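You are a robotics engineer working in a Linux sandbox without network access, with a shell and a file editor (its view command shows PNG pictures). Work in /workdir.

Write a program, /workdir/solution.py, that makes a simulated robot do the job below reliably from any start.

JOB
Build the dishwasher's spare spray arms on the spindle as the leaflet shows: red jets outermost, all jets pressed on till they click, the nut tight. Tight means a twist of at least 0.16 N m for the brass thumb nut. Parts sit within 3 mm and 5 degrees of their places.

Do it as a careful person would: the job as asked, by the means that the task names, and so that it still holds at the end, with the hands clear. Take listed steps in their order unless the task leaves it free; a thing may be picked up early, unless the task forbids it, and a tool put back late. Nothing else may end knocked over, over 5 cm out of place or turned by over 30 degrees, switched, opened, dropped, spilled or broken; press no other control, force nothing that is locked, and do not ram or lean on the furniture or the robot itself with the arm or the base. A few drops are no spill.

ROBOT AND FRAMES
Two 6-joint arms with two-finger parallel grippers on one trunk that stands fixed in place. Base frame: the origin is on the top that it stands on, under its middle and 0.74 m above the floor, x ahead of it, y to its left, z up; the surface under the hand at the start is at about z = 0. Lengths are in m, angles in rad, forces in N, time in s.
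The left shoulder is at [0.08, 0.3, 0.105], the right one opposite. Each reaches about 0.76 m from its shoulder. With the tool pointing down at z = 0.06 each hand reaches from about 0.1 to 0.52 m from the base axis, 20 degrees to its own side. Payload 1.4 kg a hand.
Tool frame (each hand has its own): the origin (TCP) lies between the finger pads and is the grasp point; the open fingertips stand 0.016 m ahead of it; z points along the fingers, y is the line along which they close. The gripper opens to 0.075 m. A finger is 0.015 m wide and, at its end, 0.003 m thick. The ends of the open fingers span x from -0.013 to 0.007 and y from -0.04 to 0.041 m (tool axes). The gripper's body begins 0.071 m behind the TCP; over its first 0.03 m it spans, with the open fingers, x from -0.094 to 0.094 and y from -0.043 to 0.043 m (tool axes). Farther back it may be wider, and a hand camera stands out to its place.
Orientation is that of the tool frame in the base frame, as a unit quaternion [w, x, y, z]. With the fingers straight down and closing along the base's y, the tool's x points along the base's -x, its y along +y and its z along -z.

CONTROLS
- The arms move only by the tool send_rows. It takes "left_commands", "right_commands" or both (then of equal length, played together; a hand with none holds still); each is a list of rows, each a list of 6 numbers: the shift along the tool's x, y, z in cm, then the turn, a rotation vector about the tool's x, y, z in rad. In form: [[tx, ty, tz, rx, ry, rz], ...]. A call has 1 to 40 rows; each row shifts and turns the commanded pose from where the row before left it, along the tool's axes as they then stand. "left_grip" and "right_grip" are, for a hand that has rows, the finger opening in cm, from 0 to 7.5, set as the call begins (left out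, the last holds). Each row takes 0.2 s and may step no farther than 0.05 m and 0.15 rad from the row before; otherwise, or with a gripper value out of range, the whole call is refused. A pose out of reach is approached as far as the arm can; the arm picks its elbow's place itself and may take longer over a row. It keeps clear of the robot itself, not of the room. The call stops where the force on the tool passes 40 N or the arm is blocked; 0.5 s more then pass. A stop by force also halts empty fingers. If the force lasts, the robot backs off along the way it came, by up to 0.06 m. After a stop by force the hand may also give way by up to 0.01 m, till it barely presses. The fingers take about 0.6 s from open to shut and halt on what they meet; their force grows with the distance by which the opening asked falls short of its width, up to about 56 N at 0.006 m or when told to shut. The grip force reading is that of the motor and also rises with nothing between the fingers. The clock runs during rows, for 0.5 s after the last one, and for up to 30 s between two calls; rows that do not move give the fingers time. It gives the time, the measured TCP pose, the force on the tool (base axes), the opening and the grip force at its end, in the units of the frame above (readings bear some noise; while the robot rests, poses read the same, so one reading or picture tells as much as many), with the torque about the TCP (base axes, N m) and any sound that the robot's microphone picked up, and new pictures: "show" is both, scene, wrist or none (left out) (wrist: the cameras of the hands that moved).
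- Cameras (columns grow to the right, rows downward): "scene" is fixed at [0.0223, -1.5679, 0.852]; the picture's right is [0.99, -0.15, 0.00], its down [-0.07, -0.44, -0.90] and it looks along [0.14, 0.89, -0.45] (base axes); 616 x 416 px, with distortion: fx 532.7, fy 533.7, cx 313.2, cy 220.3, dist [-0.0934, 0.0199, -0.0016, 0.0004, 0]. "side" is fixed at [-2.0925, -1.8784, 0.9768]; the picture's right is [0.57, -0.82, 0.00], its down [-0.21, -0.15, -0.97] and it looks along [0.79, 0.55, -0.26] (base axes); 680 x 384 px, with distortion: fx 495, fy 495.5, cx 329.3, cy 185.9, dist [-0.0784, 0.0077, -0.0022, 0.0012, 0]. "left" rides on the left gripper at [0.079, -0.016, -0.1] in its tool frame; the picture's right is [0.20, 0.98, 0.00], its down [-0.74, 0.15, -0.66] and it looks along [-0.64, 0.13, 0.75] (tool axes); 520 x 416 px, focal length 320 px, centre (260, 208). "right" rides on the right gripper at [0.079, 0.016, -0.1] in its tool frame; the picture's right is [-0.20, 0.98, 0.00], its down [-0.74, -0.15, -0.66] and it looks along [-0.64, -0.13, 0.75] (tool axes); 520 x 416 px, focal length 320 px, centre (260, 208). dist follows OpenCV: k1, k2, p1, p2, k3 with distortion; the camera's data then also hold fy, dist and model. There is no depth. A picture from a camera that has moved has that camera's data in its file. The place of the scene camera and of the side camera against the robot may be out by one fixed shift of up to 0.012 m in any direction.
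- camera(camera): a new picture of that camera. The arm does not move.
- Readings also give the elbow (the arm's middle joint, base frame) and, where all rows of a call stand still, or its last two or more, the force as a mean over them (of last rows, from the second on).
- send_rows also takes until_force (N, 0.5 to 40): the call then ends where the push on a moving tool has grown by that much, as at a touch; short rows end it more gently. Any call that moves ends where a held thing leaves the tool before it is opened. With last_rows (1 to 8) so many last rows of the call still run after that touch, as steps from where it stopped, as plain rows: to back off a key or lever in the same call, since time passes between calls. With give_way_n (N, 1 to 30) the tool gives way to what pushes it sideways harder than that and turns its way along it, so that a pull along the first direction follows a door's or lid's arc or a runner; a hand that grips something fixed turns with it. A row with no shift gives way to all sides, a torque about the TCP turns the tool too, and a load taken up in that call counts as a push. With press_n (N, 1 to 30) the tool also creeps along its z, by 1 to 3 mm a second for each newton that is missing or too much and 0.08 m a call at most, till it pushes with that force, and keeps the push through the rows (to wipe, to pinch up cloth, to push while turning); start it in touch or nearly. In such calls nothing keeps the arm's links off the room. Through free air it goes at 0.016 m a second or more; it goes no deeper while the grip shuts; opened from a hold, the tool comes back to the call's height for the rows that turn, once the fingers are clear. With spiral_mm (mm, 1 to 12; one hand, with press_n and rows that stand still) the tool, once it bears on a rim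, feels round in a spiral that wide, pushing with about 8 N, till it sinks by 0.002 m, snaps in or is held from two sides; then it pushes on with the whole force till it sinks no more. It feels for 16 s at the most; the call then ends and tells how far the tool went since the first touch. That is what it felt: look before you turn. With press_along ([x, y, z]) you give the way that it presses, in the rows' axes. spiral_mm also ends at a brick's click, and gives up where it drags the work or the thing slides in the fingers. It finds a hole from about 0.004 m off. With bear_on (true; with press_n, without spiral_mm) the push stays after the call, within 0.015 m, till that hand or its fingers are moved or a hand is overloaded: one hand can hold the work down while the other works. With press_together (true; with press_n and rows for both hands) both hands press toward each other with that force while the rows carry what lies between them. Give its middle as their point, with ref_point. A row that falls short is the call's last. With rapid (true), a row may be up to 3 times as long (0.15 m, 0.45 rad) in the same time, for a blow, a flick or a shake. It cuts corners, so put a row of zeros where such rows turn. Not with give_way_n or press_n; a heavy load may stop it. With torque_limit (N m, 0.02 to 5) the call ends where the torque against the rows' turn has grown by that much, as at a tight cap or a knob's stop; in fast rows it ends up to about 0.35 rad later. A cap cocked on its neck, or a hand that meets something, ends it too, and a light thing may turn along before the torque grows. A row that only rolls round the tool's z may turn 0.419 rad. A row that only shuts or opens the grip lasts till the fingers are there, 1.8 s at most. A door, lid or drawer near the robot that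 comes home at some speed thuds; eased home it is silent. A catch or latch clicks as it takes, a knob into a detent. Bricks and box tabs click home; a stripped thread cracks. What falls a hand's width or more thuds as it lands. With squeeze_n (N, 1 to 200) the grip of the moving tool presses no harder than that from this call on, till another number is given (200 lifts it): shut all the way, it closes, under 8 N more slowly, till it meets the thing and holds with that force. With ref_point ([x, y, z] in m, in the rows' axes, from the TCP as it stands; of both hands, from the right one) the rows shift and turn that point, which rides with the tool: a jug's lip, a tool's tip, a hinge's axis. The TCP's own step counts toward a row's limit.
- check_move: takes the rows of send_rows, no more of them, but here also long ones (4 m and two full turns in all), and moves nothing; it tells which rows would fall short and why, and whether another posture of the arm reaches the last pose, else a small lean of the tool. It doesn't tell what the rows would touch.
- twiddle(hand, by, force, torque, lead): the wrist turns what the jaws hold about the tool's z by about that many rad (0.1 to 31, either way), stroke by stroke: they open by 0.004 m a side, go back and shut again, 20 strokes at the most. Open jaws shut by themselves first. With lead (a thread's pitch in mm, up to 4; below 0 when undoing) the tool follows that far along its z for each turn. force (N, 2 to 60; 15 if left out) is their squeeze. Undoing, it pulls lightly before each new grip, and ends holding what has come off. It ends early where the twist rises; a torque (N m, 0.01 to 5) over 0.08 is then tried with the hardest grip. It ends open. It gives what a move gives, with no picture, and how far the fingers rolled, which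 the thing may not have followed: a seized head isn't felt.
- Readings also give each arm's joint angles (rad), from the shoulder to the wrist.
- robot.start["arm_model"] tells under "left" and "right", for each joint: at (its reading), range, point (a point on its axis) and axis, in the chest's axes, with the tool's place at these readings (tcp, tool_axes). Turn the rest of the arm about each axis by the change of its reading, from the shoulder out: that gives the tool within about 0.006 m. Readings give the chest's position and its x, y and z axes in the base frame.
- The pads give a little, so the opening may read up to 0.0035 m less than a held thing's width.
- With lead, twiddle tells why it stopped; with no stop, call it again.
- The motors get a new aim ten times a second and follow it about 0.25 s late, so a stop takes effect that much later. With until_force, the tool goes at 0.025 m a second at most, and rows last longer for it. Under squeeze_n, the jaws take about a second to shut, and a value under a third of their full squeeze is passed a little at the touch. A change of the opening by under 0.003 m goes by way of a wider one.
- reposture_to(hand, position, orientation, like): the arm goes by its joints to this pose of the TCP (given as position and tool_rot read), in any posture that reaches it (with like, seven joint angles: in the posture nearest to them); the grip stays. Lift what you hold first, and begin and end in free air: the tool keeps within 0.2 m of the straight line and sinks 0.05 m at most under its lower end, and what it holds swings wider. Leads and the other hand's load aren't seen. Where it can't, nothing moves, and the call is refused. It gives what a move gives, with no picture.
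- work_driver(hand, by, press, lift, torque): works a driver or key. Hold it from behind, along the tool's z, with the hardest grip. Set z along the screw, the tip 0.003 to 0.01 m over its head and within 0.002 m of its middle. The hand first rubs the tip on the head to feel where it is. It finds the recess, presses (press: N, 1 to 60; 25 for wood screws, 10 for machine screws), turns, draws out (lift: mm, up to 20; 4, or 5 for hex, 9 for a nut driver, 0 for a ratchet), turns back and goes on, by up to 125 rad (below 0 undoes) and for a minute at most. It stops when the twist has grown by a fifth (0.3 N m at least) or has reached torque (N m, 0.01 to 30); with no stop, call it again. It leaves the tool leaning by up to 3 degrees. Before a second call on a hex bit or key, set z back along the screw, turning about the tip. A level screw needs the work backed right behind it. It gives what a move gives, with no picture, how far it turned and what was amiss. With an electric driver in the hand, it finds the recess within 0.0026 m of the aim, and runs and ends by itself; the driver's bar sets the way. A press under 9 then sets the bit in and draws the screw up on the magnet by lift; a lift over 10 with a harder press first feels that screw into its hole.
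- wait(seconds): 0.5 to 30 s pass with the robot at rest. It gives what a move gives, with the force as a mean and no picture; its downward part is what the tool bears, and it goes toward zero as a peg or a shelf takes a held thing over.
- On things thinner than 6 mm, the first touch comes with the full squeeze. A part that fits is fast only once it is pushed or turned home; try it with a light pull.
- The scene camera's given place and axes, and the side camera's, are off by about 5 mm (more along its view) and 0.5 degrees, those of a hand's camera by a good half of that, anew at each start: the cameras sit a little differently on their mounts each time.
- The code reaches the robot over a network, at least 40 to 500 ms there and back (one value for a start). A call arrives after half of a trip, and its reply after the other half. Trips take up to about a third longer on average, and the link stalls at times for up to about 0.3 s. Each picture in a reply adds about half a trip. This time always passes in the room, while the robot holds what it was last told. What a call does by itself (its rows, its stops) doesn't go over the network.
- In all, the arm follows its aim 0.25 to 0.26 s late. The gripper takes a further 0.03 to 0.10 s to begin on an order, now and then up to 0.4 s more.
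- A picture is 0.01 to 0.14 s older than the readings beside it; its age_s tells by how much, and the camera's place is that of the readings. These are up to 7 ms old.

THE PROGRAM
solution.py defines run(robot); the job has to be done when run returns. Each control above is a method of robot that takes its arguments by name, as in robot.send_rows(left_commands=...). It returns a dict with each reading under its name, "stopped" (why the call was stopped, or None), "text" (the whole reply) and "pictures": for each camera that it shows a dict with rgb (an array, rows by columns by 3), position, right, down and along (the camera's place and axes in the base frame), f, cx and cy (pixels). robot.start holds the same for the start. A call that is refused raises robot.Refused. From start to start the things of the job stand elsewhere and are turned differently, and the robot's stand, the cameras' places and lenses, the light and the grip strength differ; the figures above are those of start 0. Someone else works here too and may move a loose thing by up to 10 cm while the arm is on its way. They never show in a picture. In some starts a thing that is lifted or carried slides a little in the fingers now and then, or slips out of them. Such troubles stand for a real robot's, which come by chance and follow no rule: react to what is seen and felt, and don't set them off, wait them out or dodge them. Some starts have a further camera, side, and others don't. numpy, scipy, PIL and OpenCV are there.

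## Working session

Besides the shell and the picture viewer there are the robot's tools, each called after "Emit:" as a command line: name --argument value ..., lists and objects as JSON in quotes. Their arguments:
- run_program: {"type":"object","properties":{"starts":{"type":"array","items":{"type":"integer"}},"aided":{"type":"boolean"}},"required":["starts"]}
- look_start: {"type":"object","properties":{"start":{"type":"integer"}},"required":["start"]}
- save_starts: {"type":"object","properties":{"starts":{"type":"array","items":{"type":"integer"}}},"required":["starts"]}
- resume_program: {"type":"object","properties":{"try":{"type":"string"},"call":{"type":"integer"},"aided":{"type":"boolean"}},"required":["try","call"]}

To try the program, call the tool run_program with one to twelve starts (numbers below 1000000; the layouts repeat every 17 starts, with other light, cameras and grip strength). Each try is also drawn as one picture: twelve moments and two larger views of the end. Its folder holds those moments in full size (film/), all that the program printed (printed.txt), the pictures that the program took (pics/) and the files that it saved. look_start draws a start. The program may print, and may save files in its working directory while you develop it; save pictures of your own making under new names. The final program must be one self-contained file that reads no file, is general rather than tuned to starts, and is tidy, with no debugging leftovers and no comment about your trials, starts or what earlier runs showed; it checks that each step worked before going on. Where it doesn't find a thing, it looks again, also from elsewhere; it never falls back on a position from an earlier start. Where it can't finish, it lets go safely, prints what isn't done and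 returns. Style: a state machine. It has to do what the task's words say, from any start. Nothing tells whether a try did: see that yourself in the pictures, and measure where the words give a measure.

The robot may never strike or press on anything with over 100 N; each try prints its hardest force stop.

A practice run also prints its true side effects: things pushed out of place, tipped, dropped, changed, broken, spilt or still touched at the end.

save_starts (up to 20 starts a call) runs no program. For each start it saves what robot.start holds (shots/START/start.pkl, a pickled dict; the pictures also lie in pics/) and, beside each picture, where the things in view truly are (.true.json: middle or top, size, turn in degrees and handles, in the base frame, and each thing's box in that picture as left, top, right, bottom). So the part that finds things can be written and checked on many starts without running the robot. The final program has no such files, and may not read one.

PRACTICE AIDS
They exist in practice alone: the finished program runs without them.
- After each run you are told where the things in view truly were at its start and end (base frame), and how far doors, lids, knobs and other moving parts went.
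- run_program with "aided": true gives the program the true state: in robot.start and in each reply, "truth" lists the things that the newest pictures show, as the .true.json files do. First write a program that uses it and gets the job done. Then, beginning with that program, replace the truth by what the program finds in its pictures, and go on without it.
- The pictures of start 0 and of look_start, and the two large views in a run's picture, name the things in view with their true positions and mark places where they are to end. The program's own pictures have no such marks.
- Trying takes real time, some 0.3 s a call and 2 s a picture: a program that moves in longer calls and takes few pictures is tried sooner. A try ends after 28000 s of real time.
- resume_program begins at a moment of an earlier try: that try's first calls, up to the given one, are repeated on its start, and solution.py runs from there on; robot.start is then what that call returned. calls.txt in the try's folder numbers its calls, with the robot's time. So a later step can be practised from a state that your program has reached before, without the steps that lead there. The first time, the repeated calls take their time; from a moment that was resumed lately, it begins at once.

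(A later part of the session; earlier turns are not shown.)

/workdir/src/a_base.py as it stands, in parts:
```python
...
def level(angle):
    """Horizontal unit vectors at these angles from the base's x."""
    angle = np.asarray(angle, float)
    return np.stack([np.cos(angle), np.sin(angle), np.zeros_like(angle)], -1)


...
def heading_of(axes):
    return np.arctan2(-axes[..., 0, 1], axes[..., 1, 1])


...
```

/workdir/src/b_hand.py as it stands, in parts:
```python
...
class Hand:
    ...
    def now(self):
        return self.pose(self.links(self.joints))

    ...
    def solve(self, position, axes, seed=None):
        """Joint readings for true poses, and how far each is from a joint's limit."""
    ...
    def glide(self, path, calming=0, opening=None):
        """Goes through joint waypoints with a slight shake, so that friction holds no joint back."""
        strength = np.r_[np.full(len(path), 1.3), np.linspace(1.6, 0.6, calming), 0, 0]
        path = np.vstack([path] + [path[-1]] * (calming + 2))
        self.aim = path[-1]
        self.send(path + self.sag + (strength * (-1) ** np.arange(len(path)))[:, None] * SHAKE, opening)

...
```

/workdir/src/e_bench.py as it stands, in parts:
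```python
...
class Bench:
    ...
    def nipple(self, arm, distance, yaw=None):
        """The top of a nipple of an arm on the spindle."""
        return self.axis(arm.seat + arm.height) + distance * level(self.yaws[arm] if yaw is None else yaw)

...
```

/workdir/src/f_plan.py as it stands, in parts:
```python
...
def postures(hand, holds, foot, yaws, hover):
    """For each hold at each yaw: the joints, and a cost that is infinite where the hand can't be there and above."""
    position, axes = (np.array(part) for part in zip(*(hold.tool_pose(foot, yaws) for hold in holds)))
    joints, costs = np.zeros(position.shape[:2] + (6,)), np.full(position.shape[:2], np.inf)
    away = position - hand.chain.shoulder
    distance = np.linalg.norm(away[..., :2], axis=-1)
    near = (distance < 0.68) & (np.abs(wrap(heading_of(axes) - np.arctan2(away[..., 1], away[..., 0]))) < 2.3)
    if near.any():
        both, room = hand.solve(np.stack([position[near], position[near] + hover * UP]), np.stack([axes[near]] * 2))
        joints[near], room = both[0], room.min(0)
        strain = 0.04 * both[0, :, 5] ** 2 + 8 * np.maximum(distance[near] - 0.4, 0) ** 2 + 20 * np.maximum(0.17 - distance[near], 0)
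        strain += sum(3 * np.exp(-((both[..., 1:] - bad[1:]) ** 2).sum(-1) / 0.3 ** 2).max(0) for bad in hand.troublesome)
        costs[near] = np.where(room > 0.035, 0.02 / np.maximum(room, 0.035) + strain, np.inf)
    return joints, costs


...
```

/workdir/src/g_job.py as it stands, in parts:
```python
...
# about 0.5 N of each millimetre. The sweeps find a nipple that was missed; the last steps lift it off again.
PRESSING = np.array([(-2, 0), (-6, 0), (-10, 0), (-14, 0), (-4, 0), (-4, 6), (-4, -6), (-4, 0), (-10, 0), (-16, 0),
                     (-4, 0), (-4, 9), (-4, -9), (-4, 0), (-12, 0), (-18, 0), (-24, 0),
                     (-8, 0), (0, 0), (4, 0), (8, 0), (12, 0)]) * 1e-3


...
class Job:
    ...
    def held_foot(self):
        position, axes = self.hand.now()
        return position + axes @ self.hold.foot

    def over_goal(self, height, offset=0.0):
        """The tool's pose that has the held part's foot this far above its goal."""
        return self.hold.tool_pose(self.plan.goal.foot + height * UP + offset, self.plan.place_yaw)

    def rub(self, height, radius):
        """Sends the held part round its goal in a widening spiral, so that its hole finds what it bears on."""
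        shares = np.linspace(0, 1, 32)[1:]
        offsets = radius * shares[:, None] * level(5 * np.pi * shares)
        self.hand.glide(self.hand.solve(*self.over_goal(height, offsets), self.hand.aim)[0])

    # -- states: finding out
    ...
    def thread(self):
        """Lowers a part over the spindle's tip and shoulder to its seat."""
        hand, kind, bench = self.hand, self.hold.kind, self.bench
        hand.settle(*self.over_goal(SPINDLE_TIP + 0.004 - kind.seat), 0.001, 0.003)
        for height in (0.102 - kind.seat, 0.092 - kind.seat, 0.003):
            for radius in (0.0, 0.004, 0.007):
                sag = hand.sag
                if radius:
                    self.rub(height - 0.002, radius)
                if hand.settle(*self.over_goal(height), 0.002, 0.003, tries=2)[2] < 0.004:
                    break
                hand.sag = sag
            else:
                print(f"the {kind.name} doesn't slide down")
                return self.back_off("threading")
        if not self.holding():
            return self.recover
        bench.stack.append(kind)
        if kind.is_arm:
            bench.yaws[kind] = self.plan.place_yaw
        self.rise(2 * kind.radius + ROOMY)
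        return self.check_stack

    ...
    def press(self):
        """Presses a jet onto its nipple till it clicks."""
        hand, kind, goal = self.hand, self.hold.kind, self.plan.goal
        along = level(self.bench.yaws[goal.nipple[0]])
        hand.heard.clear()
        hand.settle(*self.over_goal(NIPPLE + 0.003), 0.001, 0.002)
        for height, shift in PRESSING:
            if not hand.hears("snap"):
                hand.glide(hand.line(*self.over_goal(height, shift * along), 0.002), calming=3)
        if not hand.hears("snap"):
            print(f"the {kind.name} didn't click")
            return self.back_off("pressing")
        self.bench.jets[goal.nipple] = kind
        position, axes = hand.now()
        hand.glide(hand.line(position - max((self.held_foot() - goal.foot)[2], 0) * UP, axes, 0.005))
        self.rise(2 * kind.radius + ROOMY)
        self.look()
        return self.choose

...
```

```bash
cd /workdir && cat src/d_vision.py; cat mk.sh; cat dev/rec.py
```

```text
# ---------------------------------------------------------------------------- finding things in a picture

def colour_masks(rgb):
    red, green, blue = np.moveaxis(rgb.astype(np.float32) + 4, -1, 0)
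    return {BLUE: (blue > 1.25 * green) & (blue > 1.7 * red),
            RED: (red > 1.6 * green) & (red > 1.5 * blue),
            YELLOW: (green > 1.6 * blue) & (red > 0.95 * green) & (red < 1.6 * green)}


def is_mat(rgb):
    red, green, blue = np.moveaxis(rgb.astype(np.float32) + 4, -1, 0)
    return (green > 1.12 * red) & (green * green > 1.25 * red * blue) & (green > 0.95 * blue)


def circle(centre, radius, axis=UP, count=32):
    """Points on a circle, and its tangents there."""
    first = unit(np.cross(axis, [0.0, 1.0, 0.0] if abs(axis[1]) < 0.9 else [1.0, 0.0, 0.0]))
    angles = np.linspace(0, 2 * np.pi, count, endpoint=False)[:, None]
    outward = np.cos(angles) * first + np.sin(angles) * np.cross(axis, first)
    return centre + radius * outward, np.cross(axis, outward)


def find_dot(shot, point, radius, reach):
    """The darkest dot of this radius within `reach` of a point: its pixel and its contrast."""
    pixel, scale = shot.project(point), shot.scale(point)
    blur = max(0.7, 0.62 * radius * scale * np.sqrt(shot.steepness(point)))
    half = int(reach * scale + 5 * blur + 3)
    if not shot.sees(pixel):
        return pixel, 0.0
    patch = cv2.getRectSubPix(shot.tones.max(2), (2 * half + 1,) * 2, tuple(pixel.tolist()))
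    contrast = cv2.GaussianBlur(patch, (0, 0), 1.8 * blur) - cv2.GaussianBlur(patch, (0, 0), blur)
    rows, columns = np.mgrid[-half:half + 1, -half:half + 1]
    peaks = (contrast == cv2.dilate(contrast, None)) & (np.hypot(rows, columns) <= reach * scale + 1)
    if not peaks.any():
        return pixel, 0.0
    row, column = np.unravel_index(np.where(peaks, contrast, -9).argmax(), contrast.shape)
    fine = [0.5 * (a - c) / min(a + c - 2 * b, -1e-9)
            for a, b, c in (contrast[row, column - 1:column + 2], contrast[row - 1:row + 2, column])]
    return pixel + [column - half, row - half] + fine, float(contrast[row, column])


def find_nipple(shot, arm, top):
    """The pixel of a nipple's top, a dark bore in a bright dome on a dark post; None if it isn't seen."""
    toward = shot.place - top
    rim = arm.nipple_radius * level(np.arctan2(toward[1], toward[0]) + np.array([-0.7, 0, 0.7]))
    probes = np.array([top + 0.1 * rim, top + 0.75 * rim - 0.0007 * UP, top + rim - 0.0045 * UP])
    steps = np.linspace(-0.004, 0.004, 41) * shot.scale(top)
    shifts = np.stack(np.meshgrid(steps, steps), -1).reshape(-1, 2)
    pixels = shot.project(probes)[:, :, None] + shifts
    grey = cv2.GaussianBlur(shot.tones.mean(2), (0, 0), 0.0003 * shot.scale(top))
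    bore, dome, post = sample(grey, pixels).mean(1)
    score = np.sqrt(np.maximum(dome - bore, 0) * np.maximum(dome - post, 0)) * shot.sees(pixels[0, 1])
    return shot.project(top) + shifts[score.argmax()] if score.max() > 0.55 else None


def blobs(shot):
    """Patches in a jet's colour and of about its size: kind, middle if it lies on the bench, pixels."""
    height, width = shot.rgb.shape[:2]
    for kind, mask in colour_masks(shot.rgb).items():
        mask = cv2.morphologyEx(mask.astype(np.uint8), cv2.MORPH_CLOSE, np.ones((3, 3)))
        for outline in cv2.findContours(mask, cv2.RETR_EXTERNAL, cv2.CHAIN_APPROX_NONE)[0]:
            if len(outline) < 20:
                continue
            hull = cv2.convexHull(outline)
            moments, pixels = cv2.moments(hull), outline[:, 0].astype(float)
            if moments["m00"] < 40 or pixels.min() < 1 or (pixels.max(0) > [width - 2, height - 2]).any():
                continue
            middle = shot.at_height(np.array([moments["m10"], moments["m01"]]) / moments["m00"], 0.009)
            rims = [circle(middle + dz * UP, r * kind.radius, count=16)[0]
                    for r, dz in ((1, -0.007), (1, 0.005), (0.5, 0.008))]
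            expected = cv2.contourArea(cv2.convexHull(np.float32(shot.project(np.vstack(rims)))))
            if shot.steepness(middle) > 0.4 and 0.6 < moments["m00"] / expected < 1.4 \
                    and cv2.contourArea(outline) > 0.75 * moments["m00"]:
                yield kind, middle, pixels


def find_jets(shot):
    """Upright jets, by their colour and the dark orifice on top."""
    for kind, middle, _ in blobs(shot):
        pixel, contrast = find_dot(shot, middle + 0.008 * UP, kind.hole, 0.004)
        if contrast > 0.04:
            yield kind, pixel, contrast


def outline(shot, foot, sections, hole=0.0, axis=UP):
    """The visible edges of a stack of cylinders (radius, from, to): points and tangents."""
    across = unit(np.cross(axis, shot.place - foot))
    edges = [circle(foot + sections[-1][2] * axis, hole, axis, 24)] if hole else []
    for radius, low, high in sections:
        count = int(np.clip(radius * 2400, 16, 64))
        edges += [circle(foot + level_ * axis, radius, axis, count) for level_ in (low, high)]
        for side, level_ in product((-1, 1), np.arange(low + 0.002, high - 0.001, 0.003)):
            edges.append(([foot + level_ * axis + side * radius * across], [axis]))
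    points, tangents = (np.concatenate(part) for part in zip(*edges))
    toward = points[:, None] - foot + unit(shot.place - points)[:, None] * np.geomspace(0.001, 0.13, 24)[:, None]
    along = toward @ axis
    out = np.linalg.norm(toward - along[..., None] * axis, axis=-1)
    hidden = np.any([(out < radius - 2e-4) & (along > low) & (along < high) for radius, low, high in sections], (0, 2))
    return points[~hidden], tangents[~hidden]


def trace(shot, points, tangents, anchor, reach, depth=0.06):
    """Shifts model edges onto the picture's edges, by up to `reach` across the line of sight and
    a share `depth` along it. Gives the anchor's new place and the share of the edges found."""
    pixels = shot.project(points)
    visible = shot.sees(pixels)
    if visible.mean() < 0.4:
        return anchor, 0.0
    points, tangents, pixels = points[visible], tangents[visible], pixels[visible]
    normals = unit(shot.project(points + 1e-4 * tangents) - pixels)[:, ::-1] * [1, -1]
    scale = shot.scale(anchor)
    moves = np.array([shot.axes[:, 0] / scale, shot.axes[:, 1] / scale, (anchor - shot.place) * depth / 3])
    gains = np.stack([((shot.project(points + move) - pixels) * normals).sum(1) for move in moves], 1)
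    span = int(np.ceil(reach * scale))
    width = int(1.5 * span + 3 * np.abs(gains[:, 2]).max()) + 3
    offsets = np.arange(-width, width + 0.1, 0.5)
    lines = pixels[:, None] + offsets[:, None] * normals[:, None]
    slope = np.linalg.norm(sample(shot.tones, lines + normals[:, None]) - sample(shot.tones, lines - normals[:, None]), axis=2)
    slope *= sample(cv2.erode(shot.clear, None, borderValue=0), lines)
    before, after = np.roll(slope, 1, 1), np.roll(slope, -1, 1)
    strength = ((slope >= before) & (slope > after)) * slope ** 2 / (slope ** 2 + 0.09 ** 2)
    places = offsets + 0.25 * (before - after) / np.minimum(before + after - 2 * slope, -1e-6)
    votes = cv2.GaussianBlur(strength, (9, 1), 1.6)
    steps = np.arange(-span, span + 1)
    trials = np.stack(np.meshgrid(steps, steps, np.arange(-3, 4)), -1).reshape(-1, 3)
    index = np.rint(2 * (trials @ gains.T + width)).astype(int).clip(0, len(offsets) - 1)
    shift = trials[votes[np.arange(len(points)), index].sum(1).argmax()].astype(float)
    for _ in range(4):
        miss = places - (gains @ shift)[:, None]
        weight = strength * np.exp(-0.5 * (miss / max(0.9, 0.0006 * scale)) ** 2)
        miss, weight = (np.take_along_axis(a, weight.argmax(1)[:, None], 1)[:, 0] for a in (miss, weight))
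        shift += np.linalg.solve(gains.T * weight @ gains + 0.05 * np.eye(3), gains.T @ (weight * miss))
    return anchor + shift @ moves, float(weight.mean())


def trace_part(shot, kind, top, reach, axis=UP, depth=0.06):
    """Fits a round part near where the middle of its top is thought to be."""
    if kind is SPINDLE:
        edges = outline(shot, top - 0.009 * UP, SPINDLE_SECTIONS[:2])
    else:
        edges = outline(shot, top - kind.height * axis, kind.sections, kind.hole, axis)
    return trace(shot, *edges, top, reach, depth)


def top_colour(shot, kind, top):
    pixels = shot.project(circle(top, (kind.radius + kind.hole) / 2)[0])
    colours = sample(shot.rgb, pixels[shot.sees(pixels)]).astype(float)
    middle = np.median(colours, 0)
    return middle, np.percentile(np.abs(colours - middle).max(1), 75) / (middle.mean() + 20)


def circle_kernels(radius):
    """Kernels that sum, round a circle, how well the edges run along it."""
    size = int(radius + 3)
    rows, columns = np.mgrid[-size:size + 1, -size:size + 1].astype(np.float32)
    ring = np.exp(-0.5 * ((np.hypot(rows, columns) - radius) / 0.7) ** 2)
    angle = 2 * np.arctan2(rows, columns)
    return ring * np.cos(angle) / ring.sum(), ring * np.sin(angle) / ring.sum()


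def round_candidates(shot, kinds, cell=0.0015, half=0.36, z=0.018):
    """Places where a view from above shows a part's two concentric circles."""
    ticks = np.arange(-half, half, cell)
    grid = np.stack(np.broadcast_arrays(shot.place[0] + ticks, shot.place[1] + ticks[:, None], z), -1)
    pixels = shot.project(grid)
    valid = (shot.sees(pixels) & (shot.steepness(grid) > 0.45)).astype(np.uint8)
    left, top, width, height = cv2.boundingRect(valid)
    if min(width, height) < 30:
        return
    grid, pixels, valid = (a[top:top + height, left:left + width] for a in (grid, pixels, valid))
    above = sample(shot.tones, pixels)
    dx, dy = cv2.Sobel(above, -1, 1, 0) / 4, cv2.Sobel(above, -1, 0, 1) / 4
    xx, yy, xy = ((a * b) @ np.ones(3, np.float32) for a, b in ((dx, dx), (dy, dy), (dx, dy)))
    gain = cv2.erode(valid, None) / (xx + yy + np.float32(0.12 ** 2))
    field_ = (xx - yy) * gain, 2 * xy * gain

    def roundness(radius):
        return sum(cv2.filter2D(f, -1, k) for f, k in zip(field_, circle_kernels(radius / cell)))

    for kind in kinds:
        top_z = kind.height + MAT
        zoom = (shot.place[2] - z) / (shot.place[2] - top_z)
        score = roundness(kind.radius * zoom)
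        if kind is not SPINDLE:
            score = np.sqrt(np.maximum(score, 0) * np.maximum(roundness(kind.hole * zoom), 0))
        rows, columns = np.nonzero((score == cv2.dilate(score, np.ones((15, 15)))) & (score > 0.3))
        for i in np.argsort(-score[rows, columns])[:3]:
            yield kind, shot.at_height(pixels[rows[i], columns[i]], top_z), score[rows[i], columns[i]]


def colour_fits(shot, kind, top, evenness):
    """Whether the top of what lies here has this part's colour."""
    if shot.sees(shot.project(circle(top, (kind.radius + kind.hole) / 2)[0])).mean() < 0.4:
        return False
    colour, spread = top_colour(shot, kind, top)
    red, green, blue = colour + 4
    if kind is NUT:
        return spread < 1.6 * evenness and 0.95 < red / green < 1.6 and blue < 0.92 * green
    darkest, brightest = kind.shades
    grey = colour.min() + 12 > 0.75 * colour.max()
    return grey and darkest < colour.mean() < brightest and spread < evenness * (2.5 if kind is SPINDLE else 1)


def bar_yaw(shot, kind, top, yaws):
    """Which of these turns about its hub puts an arm's long edges on the picture's, and how well."""
    distances = np.arange(kind.radius + 0.008, kind.half_length, 0.005)
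    along, across = level(yaws)[:, None], level(yaws + np.pi / 2)[:, None]
    middle = top - NIPPLE * UP + along * np.r_[-distances, distances][:, None]
    near = np.sign(((shot.place - middle) * across).sum(-1, keepdims=True)) * kind.half_width * across
    strengths, visible = [], True
    for edge in (middle + near, middle - near, middle + near - (kind.height - NIPPLE) * UP):
        pixels = shot.project(edge)
        normals = unit(shot.project(edge + 1e-4 * along) - pixels)[..., ::-1] * [1, -1]
        spacing = np.maximum(1.0, 0.0007 * shot.scale(edge))[..., None]
        tones = np.stack([sample(shot.tones, pixels + i * spacing * normals) for i in range(-2, 3)])
        slope = np.linalg.norm(tones[2:] - tones[:-2], axis=-1)
        slope = 0.7 * slope.max(0) + 0.3 * slope[1]
        strengths.append(slope ** 2 / (slope ** 2 + 0.15 ** 2))
        visible = visible & shot.sees(pixels + 3 * normals) & shot.sees(pixels - 3 * normals) & (shot.steepness(edge) > 0.3)
    first, second, third = (np.sum(a * visible, 1) / (visible.sum(1) + 5) for a in strengths)
    score = np.sqrt(second * (np.maximum(first, third) + first + third) / 3)
    best = score.argmax()
    offsets = wrap(yaws - yaws[best], np.pi)
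    weight = np.maximum(score - 0.85 * score[best], 1e-9) * (np.abs(offsets) < 0.07)
    return yaws[best] + weight @ offsets / weight.sum(), float(score[best])


def find_fingertips(shots):
    """Pixels of the two open fingertips, in what stays the same over one hand's pictures."""
    place, axes = shots[0].hand.mount
    local = (FINGERTIPS - place) @ axes
    tips = []
    for column, row in (local[:, :2] / local[:, 2:] * shots[0].focal + shots[0].centre - [32, 28]).astype(int):
        steady = np.percentile([s.rgb[row:row + 64, column:column + 64].mean(2) for s in shots], 70, axis=0)
        steady = cv2.resize(np.float32(steady), None, fx=4, fy=4, interpolation=cv2.INTER_CUBIC)
        dark = np.uint8(steady < (np.percentile(steady, 4) + np.percentile(steady[:128], 30)) / 2)
        count, labels, stats, _ = cv2.connectedComponentsWithStats(cv2.morphologyEx(dark, cv2.MORPH_OPEN, np.ones((5, 5))))
        if count < 2:
            return None
        finger = 1 + stats[1:, cv2.CC_STAT_AREA].argmax()
        top = stats[finger, cv2.CC_STAT_TOP]
        rows, columns = np.nonzero(labels[top:top + 12] == finger)
        tips.append([column + (columns.mean() + 0.5) / 4 - 0.5, row + (top + rows.mean() + 0.5) / 4 - 0.5])
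    return np.array(tips)


def find_round(shot, kind, top, expected=False):
    """A round part or an arm's hub near this place: its pixel, the fit's quality and its yaw.
    Of an expected part a good outline is proof enough, whatever shadows fall on it."""
    if not expected and not colour_fits(shot, kind, top, 0.3):
        return None
    fitted, quality = trace_part(shot, kind, top, 0.003)
    sure = expected and quality > 0.66
    if not sure and (quality < (0.52 if kind is SPINDLE else 0.57) or not colour_fits(shot, kind, fitted, 0.14)):
        return None
    pixel, yaw = shot.project(fitted), 0.0
    if kind.is_arm or kind is RING:
        yaw, bar = bar_yaw(shot, kind if kind.is_arm else THIN, shot.at_height(pixel, top[2]), np.radians(np.arange(180)))
        if (bar > (0.33 if sure and kind.is_arm else 0.47)) != kind.is_arm:
            return None
    return pixel, quality, yaw
#!/bin/sh
# ./mk.sh final | dev [resume.pkl]
cd /workdir
if [ "$1" = final ]; then cat src/*.py > solution.py; else cat src/*.py dev/rec.py > solution.py; [ -n "$2" ] && sed -i "s|^RESUME=None|RESUME='/workdir/$2'|" solution.py; fi
python3 -m py_compile solution.py && wc -l solution.py


# ======================= DEV ONLY =======================
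import pickle as _pk, time as _tm, functools as _ft, traceback as _tb
np.set_printoptions(precision=1,suppress=True,linewidth=200)
_NM={RING:'slide ring',WIDE:'wide wash arm',BUSH:'spacer bush',THIN:'thin rinse arm',NUT:'brass thumb nut',BLUE:'wash jet',RED:'drive jet',YELLOW:'rinse jet'}
_LOG=open('log.txt','w')
def _log(*a): _LOG.write(' '.join(map(str,a))+'\n'); _LOG.flush()
class Recorder:
    def __init__(s,r): s._r=r; s.start=r.start; s.Refused=r.Refused; s.log=[('start',{},s.strip(r.start))]; s.n=0; s.last=r.start; s.truth=[]; s.clock=0
    def strip(s,d): return {k:({c:{a:b for a,b in p.items() if a!='rgb'} for c,p in v.items()} if k=='pictures' else v) for k,v in d.items() if k!='text' or d.get('stopped') or d.get('heard')}
    def __getattr__(s,name):
        def call(**kw):
            s.n+=1
            try: d=getattr(s._r,name)(**kw)
            except s.Refused as e: s.log.append((name,None,str(e))); raise
            s.log.append((name,{k:(len(v) if k.endswith('commands') else v) for k,v in kw.items()},s.strip(d))); s.last=d; s.clock=d.get('clock',s.clock)
            if d.get('pictures'): s.truth=d.get('truth',[])
            if d.get('heard') or d.get('stopped'): _log('      #%d'%s.n,'HEARD',d.get('heard'),'STOP',d.get('stopped'))
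            return d
        return call
    def dump(s): _pk.dump(s.log,open('calls.pkl','wb'))
def _near(rob,kind,centre):
    c=[t for t in rob.truth if t['name']==_NM[kind]]
    if not c: return ''
    t=min(c,key=lambda t:np.linalg.norm(t['centre']-centre)); return 'true-believed %s tilt %s yaw %s'%(1000*(np.array(t['centre'])-centre),t['tilt'],t['yaw'])
def _wrap(cls,name,after):
    f=getattr(cls,name)
    @_ft.wraps(f)
    def g(self,*a,**k):
        r=f(self,*a,**k); after(self,r,*a,**k); return r
    setattr(cls,name,g)
def _state(name):
    f=getattr(Job,name)
    @_ft.wraps(f)
    def g(self):
        _log('#%d t=%.0f cpu=%.0f'%(self.robot.n,self.robot.clock,_tm.process_time()),name.upper()); 
        if name=='choose' and self.hold is None:
            rb=self.robot; self.robot=None
            for h in self.hands: h.robot=None
            try: _pk.dump(_plain(self),open('job_%03d.pkl'%rb.n,'wb'))
            finally:
                self.robot=rb
                for h in self.hands: h.robot=rb
        r=f(self); p=self.plan
        if name=='choose' and r==self.fetch: _log('   plan',p.thing.kind.name,p.hand.side,'cost %.1f tilt %.2f open %.0f'%(p.cost,p.hold.tilt,p.opening*1e3),'at',p.thing.top*1e3,'yaw %.0f'%np.degrees(p.pick_yaw),'->',p.goal.foot*1e3,'aside'*p.goal.aside)
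        if name=='choose' and r==self.turn_arm: _log('   turn',self.turning[0].name,'%.1f'%np.degrees(self.turning[1]))
        if name=='fetch': _log('   ',_near(self.robot,p.thing.kind,p.thing.top-p.thing.kind.height/2*UP))
        return r
    setattr(Job,name,g)
import io as _io
_KINDS={k.name:k for k in PARTS+(SPINDLE,)}
class _P(_pk.Pickler):
    def persistent_id(s,o):
        if isinstance(o,Kind): return ('kind',o.name)
        if isinstance(o,type) and o.__name__ in globals() and globals()[o.__name__] is o and o.__module__==Job.__module__: return ('class',o.__name__)
    def reducer_override(s,o):
        if type(o).__module__==Job.__module__ and not isinstance(o,(type,Kind)) and hasattr(o,'__dict__') and not callable(o):
            import copyreg; return copyreg._reconstructor,(type(o),object,None),dict(o.__dict__)
        return NotImplemented
class _U(_pk.Unpickler):
    def persistent_load(s,p): return _KINDS[p[1]] if p[0]=='kind' else globals()[p[1]]
def _plain(job):
    j=copy(job); j.window={h:replace(w,rgb=None,tones=None,clear=np.packbits(w.clear>.5)) for h,w in job.window.items()}; b=_io.BytesIO(); _P(b).dump(j); return b.getvalue()
def _restore(path):
    j=_U(_io.BytesIO(_pk.load(open(path,'rb')))).load()
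    for w in j.window.values(): w.clear=np.unpackbits(w.clear).reshape(416,520).astype(np.float32)
    return j
for _n in [n for n in 'survey search choose fetch grasp carry find_spot put_down thread check_stack press turn_arm start_nut reach_nut tighten inspect recover give_up upend tumble nudge'.split() if hasattr(Job,n)]: _state(_n)
_wrap(Hand,'settle',lambda h,r,p,*a,**k:_log('      settle #%d z %.0f miss'%(h.robot.n,p[2]*1e3),r*1e3,'sag',(h.sag*1e3).round()))
def _mh(j,r,shot,loose):
    p,R=j.hand.pose(shot.joints); h=j.hold; _log('      held #%d'%j.robot.n,'shift',None if r is None else r@R*1e3,'foot',h.foot*1e3,'w %.1f'%(j.hand.opening*1e3),_near(j.robot,h.kind,p+R@(h.foot+h.kind.height/2*h.axes[:,2])))
_wrap(Job,'measure_hold',_mh)
def _lk(j,shot,*a):
    b=j.bench; sp=[s for s in b.spindle.sightings if s.joints is shot.joints]
    _log('      look #%d'%j.robot.n,'spindle',[(1e3*(s.at_height(b.spindle.top[2]+s.lift)-b.spindle.top)[:2],round(s.quality,2)) for s in sp],'arms',[(a.name[:4],round(float(np.degrees(b.yaws[a])),1),[(t['yaw'],t['tilt']) for t in j.robot.truth if t['name']==a.name]) for a in b.arms_seen],'new',[(t.kind.name,t.top*1e3) for t in b.things if len(t.sightings)==1 and t.seen_in(shot.joints)])
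_wrap(Job,'look',_lk)
_wrap(Job,'regrip_nut',lambda j,r:_log('      regrip #%d z %.1f'%(j.robot.n,j.nut[2]*1e3),r*1e3,'twist before',j.robot.log[-2][2].get(j.hand.side+'_wrist_torque'),'w',j.robot.log[-2][2].get(j.hand.side+'_width')))
_LINKS={}; _GL=[]
_wrap(Hand,'shot',lambda h,r:_LINKS.__setitem__(h.robot.n,r.joints))
_g=Hand.glide
def _glide(h,path,calming=0,opening=None):
    before=h.joints; _g(h,path,calming,opening); _GL.append((h.robot.n,h.side,len(path),calming,before,h.aim,h.sag,h.joints,h.opening))
Hand.glide=_glide
def _sg(j,r,shot):
    g=j.plan.goal; o=''
    if g.nipple:
        a,d=g.nipple; T=[t for t in j.robot.truth if t['name']==a.name]; m=j.bench.nipple(a,d)-NIPPLE*UP
        if T: o='true-goal %s'%(1e3*(min((np.array(T[0]['centre'][:2]+[r[2]*0+a.seat+a.height-NIPPLE])+s*d*level(np.radians(T[0]['yaw'])) for s in(1,-1)),key=lambda p:np.linalg.norm(p-r))-r))
    else: m=j.bench.axis(j.hold.kind.seat)
    _log('      goal shift',(r-m)*1e3,o)
_wrap(Job,'sight_goal',_sg)
_print=print
def print(*a): _log('!!!',*a); _print(*a)
RESUME=None
def run(robot):
    robot=Recorder(robot)
    try:
        if RESUME:
            job=_restore(RESUME); job.robot=robot; robot.n=int(RESUME.split('_')[-1][:-4])
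            for h in job.hands: h.robot=robot
            job.survey=job.choose
        else: job=Job(robot)
        job.run(); _print('clock',robot.clock,'cpu %.0f'%_tm.process_time(),'calls',robot.n)
    except Exception: _log(_tb.format_exc()); raise
    finally: robot.dump(); _pk.dump(_LINKS,open('links.pkl','wb')); _pk.dump(_GL,open('glides.pkl','wb'))
```

```bash
cd /workdir && cat > /tmp/e1.py <<'EOF'
import sys; sys.path.insert(0,'dev'); from ed import sub
sub('g_job.py','''    def rub(self, height, radius):
        """Sends the held part round its goal in a widening spiral, so that its hole finds what it bears on."""
        shares = np.linspace(0, 1, 32)[1:]
        offsets = radius * shares[:, None] * level(5 * np.pi * shares)
        self.hand.glide(self.hand.solve(*self.over_goal(height, offsets), self.hand.aim)[0])
''','''    def rub(self, radius):
        """Slides the held part lightly round its goal in a widening spiral, so that its hole finds what it rests on."""
        shares = np.linspace(0, 1, 56)[1:]
        offsets = radius * shares[:, None] * level(7 * np.pi * shares)
        height = (self.held_foot() - self.plan.goal.foot)[2] - 0.003
        self.hand.glide(self.hand.solve(*self.over_goal(height, offsets), self.hand.aim)[0])
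''')
sub('g_job.py','''            for radius in (0.0, 0.004, 0.007):
                sag = hand.sag
                if radius:
                    self.rub(height - 0.002, radius)
''','''            for radius in RUBS:
                sag = hand.sag
                if radius:
                    self.rub(radius)
''')
sub('g_job.py','''        for radius in (0.0, 0.004, 0.007):
            if radius:
                self.rub(on_tip - 0.009, radius)
''','''        for radius in RUBS:
            if radius:
                self.rub(radius)
''')
sub('g_job.py','''PRESSING = np.array([(-2, 0), (-6, 0), (-10, 0), (-14, 0), (-4, 0), (-4, 6), (-4, -6), (-4, 0), (-10, 0), (-16, 0),
                     (-4, 0), (-4, 9), (-4, -9), (-4, 0), (-12, 0), (-18, 0), (-24, 0),
                     (-8, 0), (0, 0), (4, 0), (8, 0), (12, 0)]) * 1e-3
''','''PRESSING = np.array([(-2, 0), (-6, 0), (-10, 0), (-14, 0), (3, 0), (3, 5), (3, -5), (2, 0), (-6, 0), (-14, 0),
                     (2, 0), (2, 8), (2, -8), (2, 0), (-8, 0), (-16, 0), (-22, 0),
                     (-8, 0), (0, 0), (4, 0), (8, 0), (12, 0)]) * 1e-3
RUBS = (0.0, 0.005, 0.009)       # how widely a part that doesn't slide on feels for the spindle, try by try
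''')
sub('g_job.py','''        along = level(self.bench.yaws[goal.nipple[0]])
        hand.heard.clear()
''','''        along = np.sign(goal.nipple[1]) * level(self.bench.yaws[goal.nipple[0]])
        # The arm tips outward under the push, and slanted fingers let the jet sit back a little.
        goal.foot = goal.foot + 0.0007 * (along + level(heading_of(hand.now()[1])))
        hand.heard.clear()
''')
sub('f_plan.py','''        strain = 0.04 * both[0, :, 5] ** 2 + 8 * np.maximum(distance[near] - 0.4, 0) ** 2 + 20 * np.maximum(0.17 - distance[near], 0)
''','''        elbow, roll = both[0, :, 2], both[0, :, 5]
        strain = 0.04 * roll ** 2 + 3 * np.maximum(1.3 - elbow, 0) ** 2 + 20 * np.maximum(0.17 - distance[near], 0)
''')
EOF
python3 /tmp/e1.py && ./mk.sh dev && cat dev/ev_plan.py && cat dev/runs.py
```

```text
2173 solution.py
import sys,time; sys.path.insert(0,'dev')
from refcal import *
KN={v:k for k,v in NAME.items()}
def job(n):
    log=pickle.load(open(folder(n)+'/calls.pkl','rb')); fake=Fake(log[0][2]); L,mat,E=pickle.load(open(f'dev/map{n}.pkl','rb'))
    J=S.Job(fake); B=J.bench
    for h in J.hands: h.error=E[h.side].copy(); h.error[12]+=float(os.environ.get('DX',0))
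    for k,p,yaw,_ in truth(n): B.things.append(S.Thing(KN[k],p,yaw,[S.Sighting(KN[k],None,None,None,1)]*3))
    B.spindle=B.things[-1]; B.mat=B.spindle.top[:2]+np.array([[-.175,-.345],[.134,.345]]); return J
def way(B,h,q,pose,balls):
    O=S.Obstacles(B,h); up=S.column(balls,O,*h.planned(q),q); dn=S.column(balls,O,*pose); w=S.route(balls,O,up[-1],dn[-1])
    if w is None: return dn[0],-99
    return dn[0],int(1000*O.clearance(*balls.at(S.polyline(w,.03)),True).min())
if __name__=='__main__':
  for n in map(int,sys.argv[1:]):
    J=job(n); B=J.bench; t0=time.time(); out=[]; Q={h:S.PARK for h in B.hands}
    while True:
        try: st=J.choose()
        except S.Stuck as e: out.append('STUCK '+str(e)); break
        if st in(J.inspect,J.reach_nut): break
        if st==J.turn_arm:
            a,g=J.turning; g=np.clip(g,-.8,.8); out.append('TURN %s %.0f %s'%(NAME[a],np.degrees(g),S.plan_turn(B,a,g) is not None)); B.yaws[a]+=g; continue
        p=J.plan; k=p.thing.kind; h=p.hand
        for o in B.hands:
            if o is not h: Q[o]=S.PARK
        q,w1=way(B,h,Q[h],p.hold.tool_pose(p.thing.foot+S.HOVER*S.UP,p.pick_yaw),S.Body(h,p.opening)); B.strike_off(p.thing)
        Q[h],w2=way(B,h,h.solve(*p.hold.tool_pose(p.thing.foot,p.pick_yaw))[0],p.hold.tool_pose(p.goal.foot+p.goal.hover*S.UP,p.place_yaw),S.Body(h,2*k.radius,p.hold))
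        out.append(f"{'ASIDE-'*p.goal.aside}{NAME[k][:2]}{'BAR'*p.hold.by_bar}{h.side[0].upper()}{p.hold.tilt*100:.0f}:{p.cost:.1f}"+(f"({w1},{w2})" if min(w1,w2)<15 else '')+('!yaw%d'%np.degrees(S.wrap(p.place_yaw-p.goal.yaw,np.pi)) if k.is_arm and abs(S.wrap(p.place_yaw-p.goal.yaw,np.pi))>.01 else ''))
        if p.goal.aside: B.things.append(S.Thing(k,p.goal.foot+k.height*S.UP,p.place_yaw,p.thing.sightings)); continue
        if k.is_jet: B.jets[p.goal.nipple]=k
        else: B.stack.append(k)
        if k.is_arm: B.yaws[k]=p.place_yaw
    print(n,'%.0fs'%(time.time()-t0),' '.join(out),'| fix',[S.plan_turn(B,a,.1) is not None for a in B.yaws],flush=True)
"""helpers to read a dev run: shots with truth, saved jobs"""
import sys; sys.path.insert(0,'dev')
from data import *
import json,io,re
KN={'slide ring':S.RING,'wide wash arm':S.WIDE,'spacer bush':S.BUSH,'thin rinse arm':S.THIN,'brass thumb nut':S.NUT,'wash jet':S.BLUE,'drive jet':S.RED,'rinse jet':S.YELLOW}
_K={k.name:k for k in S.PARTS+(S.SPINDLE,)}
class U(pickle.Unpickler):
    def persistent_load(s,p): return _K[p[1]] if p[0]=='kind' else getattr(S,p[1])
def job_at(f,n=None):
    L=sorted(glob.glob(f+'/job_*.pkl')); p=L[-1] if n is None else max([x for x in L if int(x[-7:-4])<=n],default=L[0])
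    j=U(io.BytesIO(pickle.load(open(p,'rb')))).load()
    for w in j.window.values(): w.clear=np.unpackbits(w.clear).reshape(416,520).astype(np.float32)
    return j
def states(f):
    return [(int(m[1]),m[2]) for m in (re.match(r'#(\d+) t=\d+ cpu=\d+ (\w+)',l) for l in open(f+'/log.txt')) if m]
def pictures(f,hands):
    """yields call number, state, shot, truth, path"""
    log=pickle.load(open(f+'/calls.pkl','rb')); st=states(f); H={h.side:h for h in hands}
    P=sorted((p for p in glob.glob(f+'/pics/*.png') if '/000_' not in p),key=lambda p:int(os.path.basename(p).split('_')[0])); i=0
    links=pickle.load(open(f+'/links.pkl','rb')) if os.path.exists(f+'/links.pkl') else {}
    W={}
    for n,(name,kw,d) in enumerate(log):
        if isinstance(d,dict): W.update({k:v for k,v in d.items() if k.endswith('_width')})
        if n==0 or not isinstance(d,dict): continue
        for side,pic in (d.get('pictures') or {}).items():
            p=P[i]; i+=1; assert side in p,(p,n)
            h=H[side]; ax=h.picture_axes(pic)@h.mount[1].T; seed=np.array(d[side+'_joint angles'])[h.chain.used] if side+'_joint angles' in d else h.joints
            q=h.chain.inverse(pic['position']-ax@h.mount[0],ax,seed)[0]; h.joints=q
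            s=S.Shot(h,cv2.imread(p)[...,::-1].copy(),links.get(n,q+h.bending(q)),W[side+'_width'],pic['f'],np.array([259.5,207.5])).locate(); s.q=q
            yield n,([x for k,x in st if k<n] or [''])[-1],s,d.get('truth',[]),p
```

```bash
cd /workdir && (timeout 560 python3 dev/ev_plan.py 0 1 2 3 4 5 6 7 16 > /tmp/p1.txt 2>&1 & timeout 560 python3 dev/ev_plan.py 8 9 10 11 12 13 14 15 > /tmp/p2.txt 2>&1; wait); cat /tmp/p1.txt /tmp/p2.txt
```

```text
0 45s riL45:0.9 ASIDE-nuR30:0.8 wiR15:0.5 blL30:0.6 blL30:0.6 blR0:0.7 blR45:0.8 ASIDE-reL0:0.8 reL15:0.5 reR15:0.8 buR30:0.7 thR15:1.3 yeR15:0.8 yeR15:0.7 yeR45:0.8 yeL80:2.8 nuR30:0.6 | fix [True, True]
1 62s riR15:0.9 ASIDE-blR15:0.8 ASIDE-yeR15:0.8 ASIDE-yeR15:1.0 wiR15:0.4 blR15:0.7 blR30:0.7 blR60:1.2 ASIDE-blL45:1.2 blR15:0.6 reR15:0.6 reR45:0.9 buR45:1.0 thR15:0.6 yeR15:0.7 yeR15:0.7 yeR30:0.7 yeR30:0.7 nuR15:0.5 | fix [True, True]
2 57s riL30:0.8 ASIDE-blL15:0.8 ASIDE-blL45:1.8 ASIDE-yeL45:1.3 ASIDE-yeR15:0.9 wiL45:1.0 blL15:0.6 blL30:0.7 blL30:0.7 blL0:1.2 reL0:0.8 reL60:1.2 buR45:1.0 thL30:0.5 yeL45:0.8 yeR45:0.8 yeL45:0.9 yeR72:2.0 nuL60:1.4 | fix [True, True]
3 61s riL45:1.0 ASIDE-blR15:0.8 ASIDE-yeR0:3.6 ASIDE-yeR45:1.3 wiR30:0.4 blR15:0.6 blR15:0.6 blL15:0.6 blR0:0.9(20,6) reL30:0.6 reR60:1.0 buR15:0.8 thR30:0.5 yeR15:0.7 ASIDE-yeR15:0.9 yeR30:0.7 yeR15:0.8 yeR45:0.9 nuR60:1.3 | fix [True, True]
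4 54s riL45:1.0 ASIDE-blL60:1.9 ASIDE-yeL45:1.1 ASIDE-yeL15:1.0 ASIDE-yeR15:1.0 wiL30:0.4 blR15:0.6 blL15:0.6 blR30:0.7 blL0:1.3 reL0:0.6 reR15:0.7 buL30:0.7 thR45:0.8 yeR30:0.7 yeL45:0.8 yeL15:0.8 yeL60:1.2 nuR45:1.2 | fix [True, True]
5 36s ASIDE-riL15:0.9 riR30:0.8 ASIDE-blL45:2.0 ASIDE-yeL60:2.7 ASIDE-yeR60:1.8 wiL60:1.6 blR30:0.6 blR15:0.7 blL30:0.7 blL45:0.9 reR15:0.7 reL15:0.8 buR45:1.0 thR30:0.5 yeR15:0.7 yeR30:0.8 yeR45:0.8 yeR60:1.1 nuR30:0.6 | fix [True, True]
6 20s riR45:0.9 wiR15:0.4 blR0:0.6 blR0:0.7 blR0:1.2 blL72:1.7 reR30:0.6 reR15:0.7 buR45:1.1 thR15:0.4 yeR15:0.7 yeR30:0.7 yeR45:0.8 yeR15:1.2 nuR60:0.9 | fix [True, True]
7 33s riR60:1.2 ASIDE-reL15:0.7 ASIDE-yeR15:0.9 ASIDE-yeR60:2.4 ASIDE-yeL60:1.6 wiL30:0.4 blL15:0.6 blL30:0.6 blL0:0.8 ASIDE-blL15:1.1 blR30:0.6 reR15:0.6 reL0:1.3 buL15:1.2 thL45:0.6 yeL30:0.8 yeL45:0.8 yeR45:0.8 yeL60:1.1 nuR60:1.0 | fix [True, True]
16 32s riL30:1.0 ASIDE-yeR15:1.0 ASIDE-wiBARR80:4.9(16,-31) wiR45:0.5 blL15:0.6 blR30:0.6 blL30:0.7 blL0:0.9 reL15:0.6 reR0:1.7 buR45:0.8 thL30:0.5 yeL15:0.7 yeR30:0.8 yeL45:1.0 yeL45:1.0 nuL30:0.7 | fix [True, True]
8 48s riR45:1.2 ASIDE-reR30:0.8 ASIDE-buR30:0.9 wiR30:0.4 blR15:0.7 blR15:0.7 blR0:0.7 blR30:0.8 reR15:0.6 reL45:0.7 buR30:0.7 thR30:0.5 yeR15:0.7 ASIDE-yeR15:0.9 yeR15:0.7 yeR45:0.8 yeR30:0.8 nuR60:1.7 | fix [True, True]
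9 54s riL45:0.9 ASIDE-reR30:0.9 ASIDE-nuL15:0.9 wiL45:0.5 blR30:0.7 blL45:0.8 blR45:1.0 ASIDE-blL30:1.7 blL30:0.6 reL30:0.6 reR45:0.8 buR30:0.9 thR45:0.5 yeR15:0.7 yeR45:1.2 yeR60:1.4 yeR15:2.0 nuR30:0.6 | fix [True, True]
10 56s riR45:0.9 ASIDE-blR15:0.8 ASIDE-reR15:1.0 ASIDE-thR30:0.7(32,11) ASIDE-yeR60:1.8 wiR30:0.4 blR15:0.7 blR45:0.7 blR30:0.9 blL60:1.4 reL45:0.7 reR30:0.7 buR15:0.9 thR30:0.5 yeR15:0.7 yeR30:0.8 yeR15:0.8 yeR45:0.8 nuR30:0.5 | fix [True, True]
11 46s riR30:0.8 ASIDE-blR15:0.9 ASIDE-yeR15:0.9 wiR30:0.5 blR15:0.7 blR15:0.9 blR45:1.2 ASIDE-blL45:1.3 blR15:0.7 reR30:0.7 reR30:0.7 buR60:1.7 thR30:0.5 yeR30:0.7 yeR45:0.8 yeR0:1.0 yeR30:1.0 nuR45:0.6 | fix [True, True]
12 50s riL15:1.0 ASIDE-blL15:0.8 ASIDE-blL15:0.8 wiL0:0.6(29,12) blL0:0.6 blL15:0.6 blL30:0.6 blL60:1.1 reL15:0.6 reL30:0.7 buL60:1.2 thL45:1.4 yeL30:0.7 yeL30:0.9 yeR60:1.6 yeL80:2.6 nuL45:0.8 | fix [True, True]
13 42s ASIDE-riL60:1.9 riL30:0.8 ASIDE-reR15:0.9 ASIDE-yeR0:1.2 ASIDE-nuR0:1.0 wiL30:0.5 blL45:0.7 blL30:0.7 blL15:0.7 blL0:0.9 reR15:0.5 reL15:0.7 buR15:1.3 thR15:0.5 yeR30:0.8 ASIDE-yeR0:1.1 yeL15:0.8 yeR15:0.8 yeR45:0.9 nuR30:0.6 | fix [True, True]
14 27s riR30:1.2 ASIDE-thBARR45:3.1 wiR30:0.6 blL30:0.6 blR45:0.8 blR30:0.8 blL72:2.0 reL30:0.6 reR15:0.7 buR30:0.7 thR30:0.5 yeR15:0.7 yeR30:0.7 yeR45:0.9 yeR72:2.2 nuR45:0.7 | fix [True, True]
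15 27s riL30:0.8 ASIDE-yeR15:0.9 ASIDE-yeR80:6.3(4,7) wiL30:0.9 blL15:0.7 blL15:0.7 blL45:0.8 blL0:0.8 reL0:0.7 reL45:0.8 buL30:0.7 thR45:0.7 yeL15:0.7 yeL15:0.7 yeL30:0.7 yeL80:2.8 nuR60:1.1 | fix [True, True]
```

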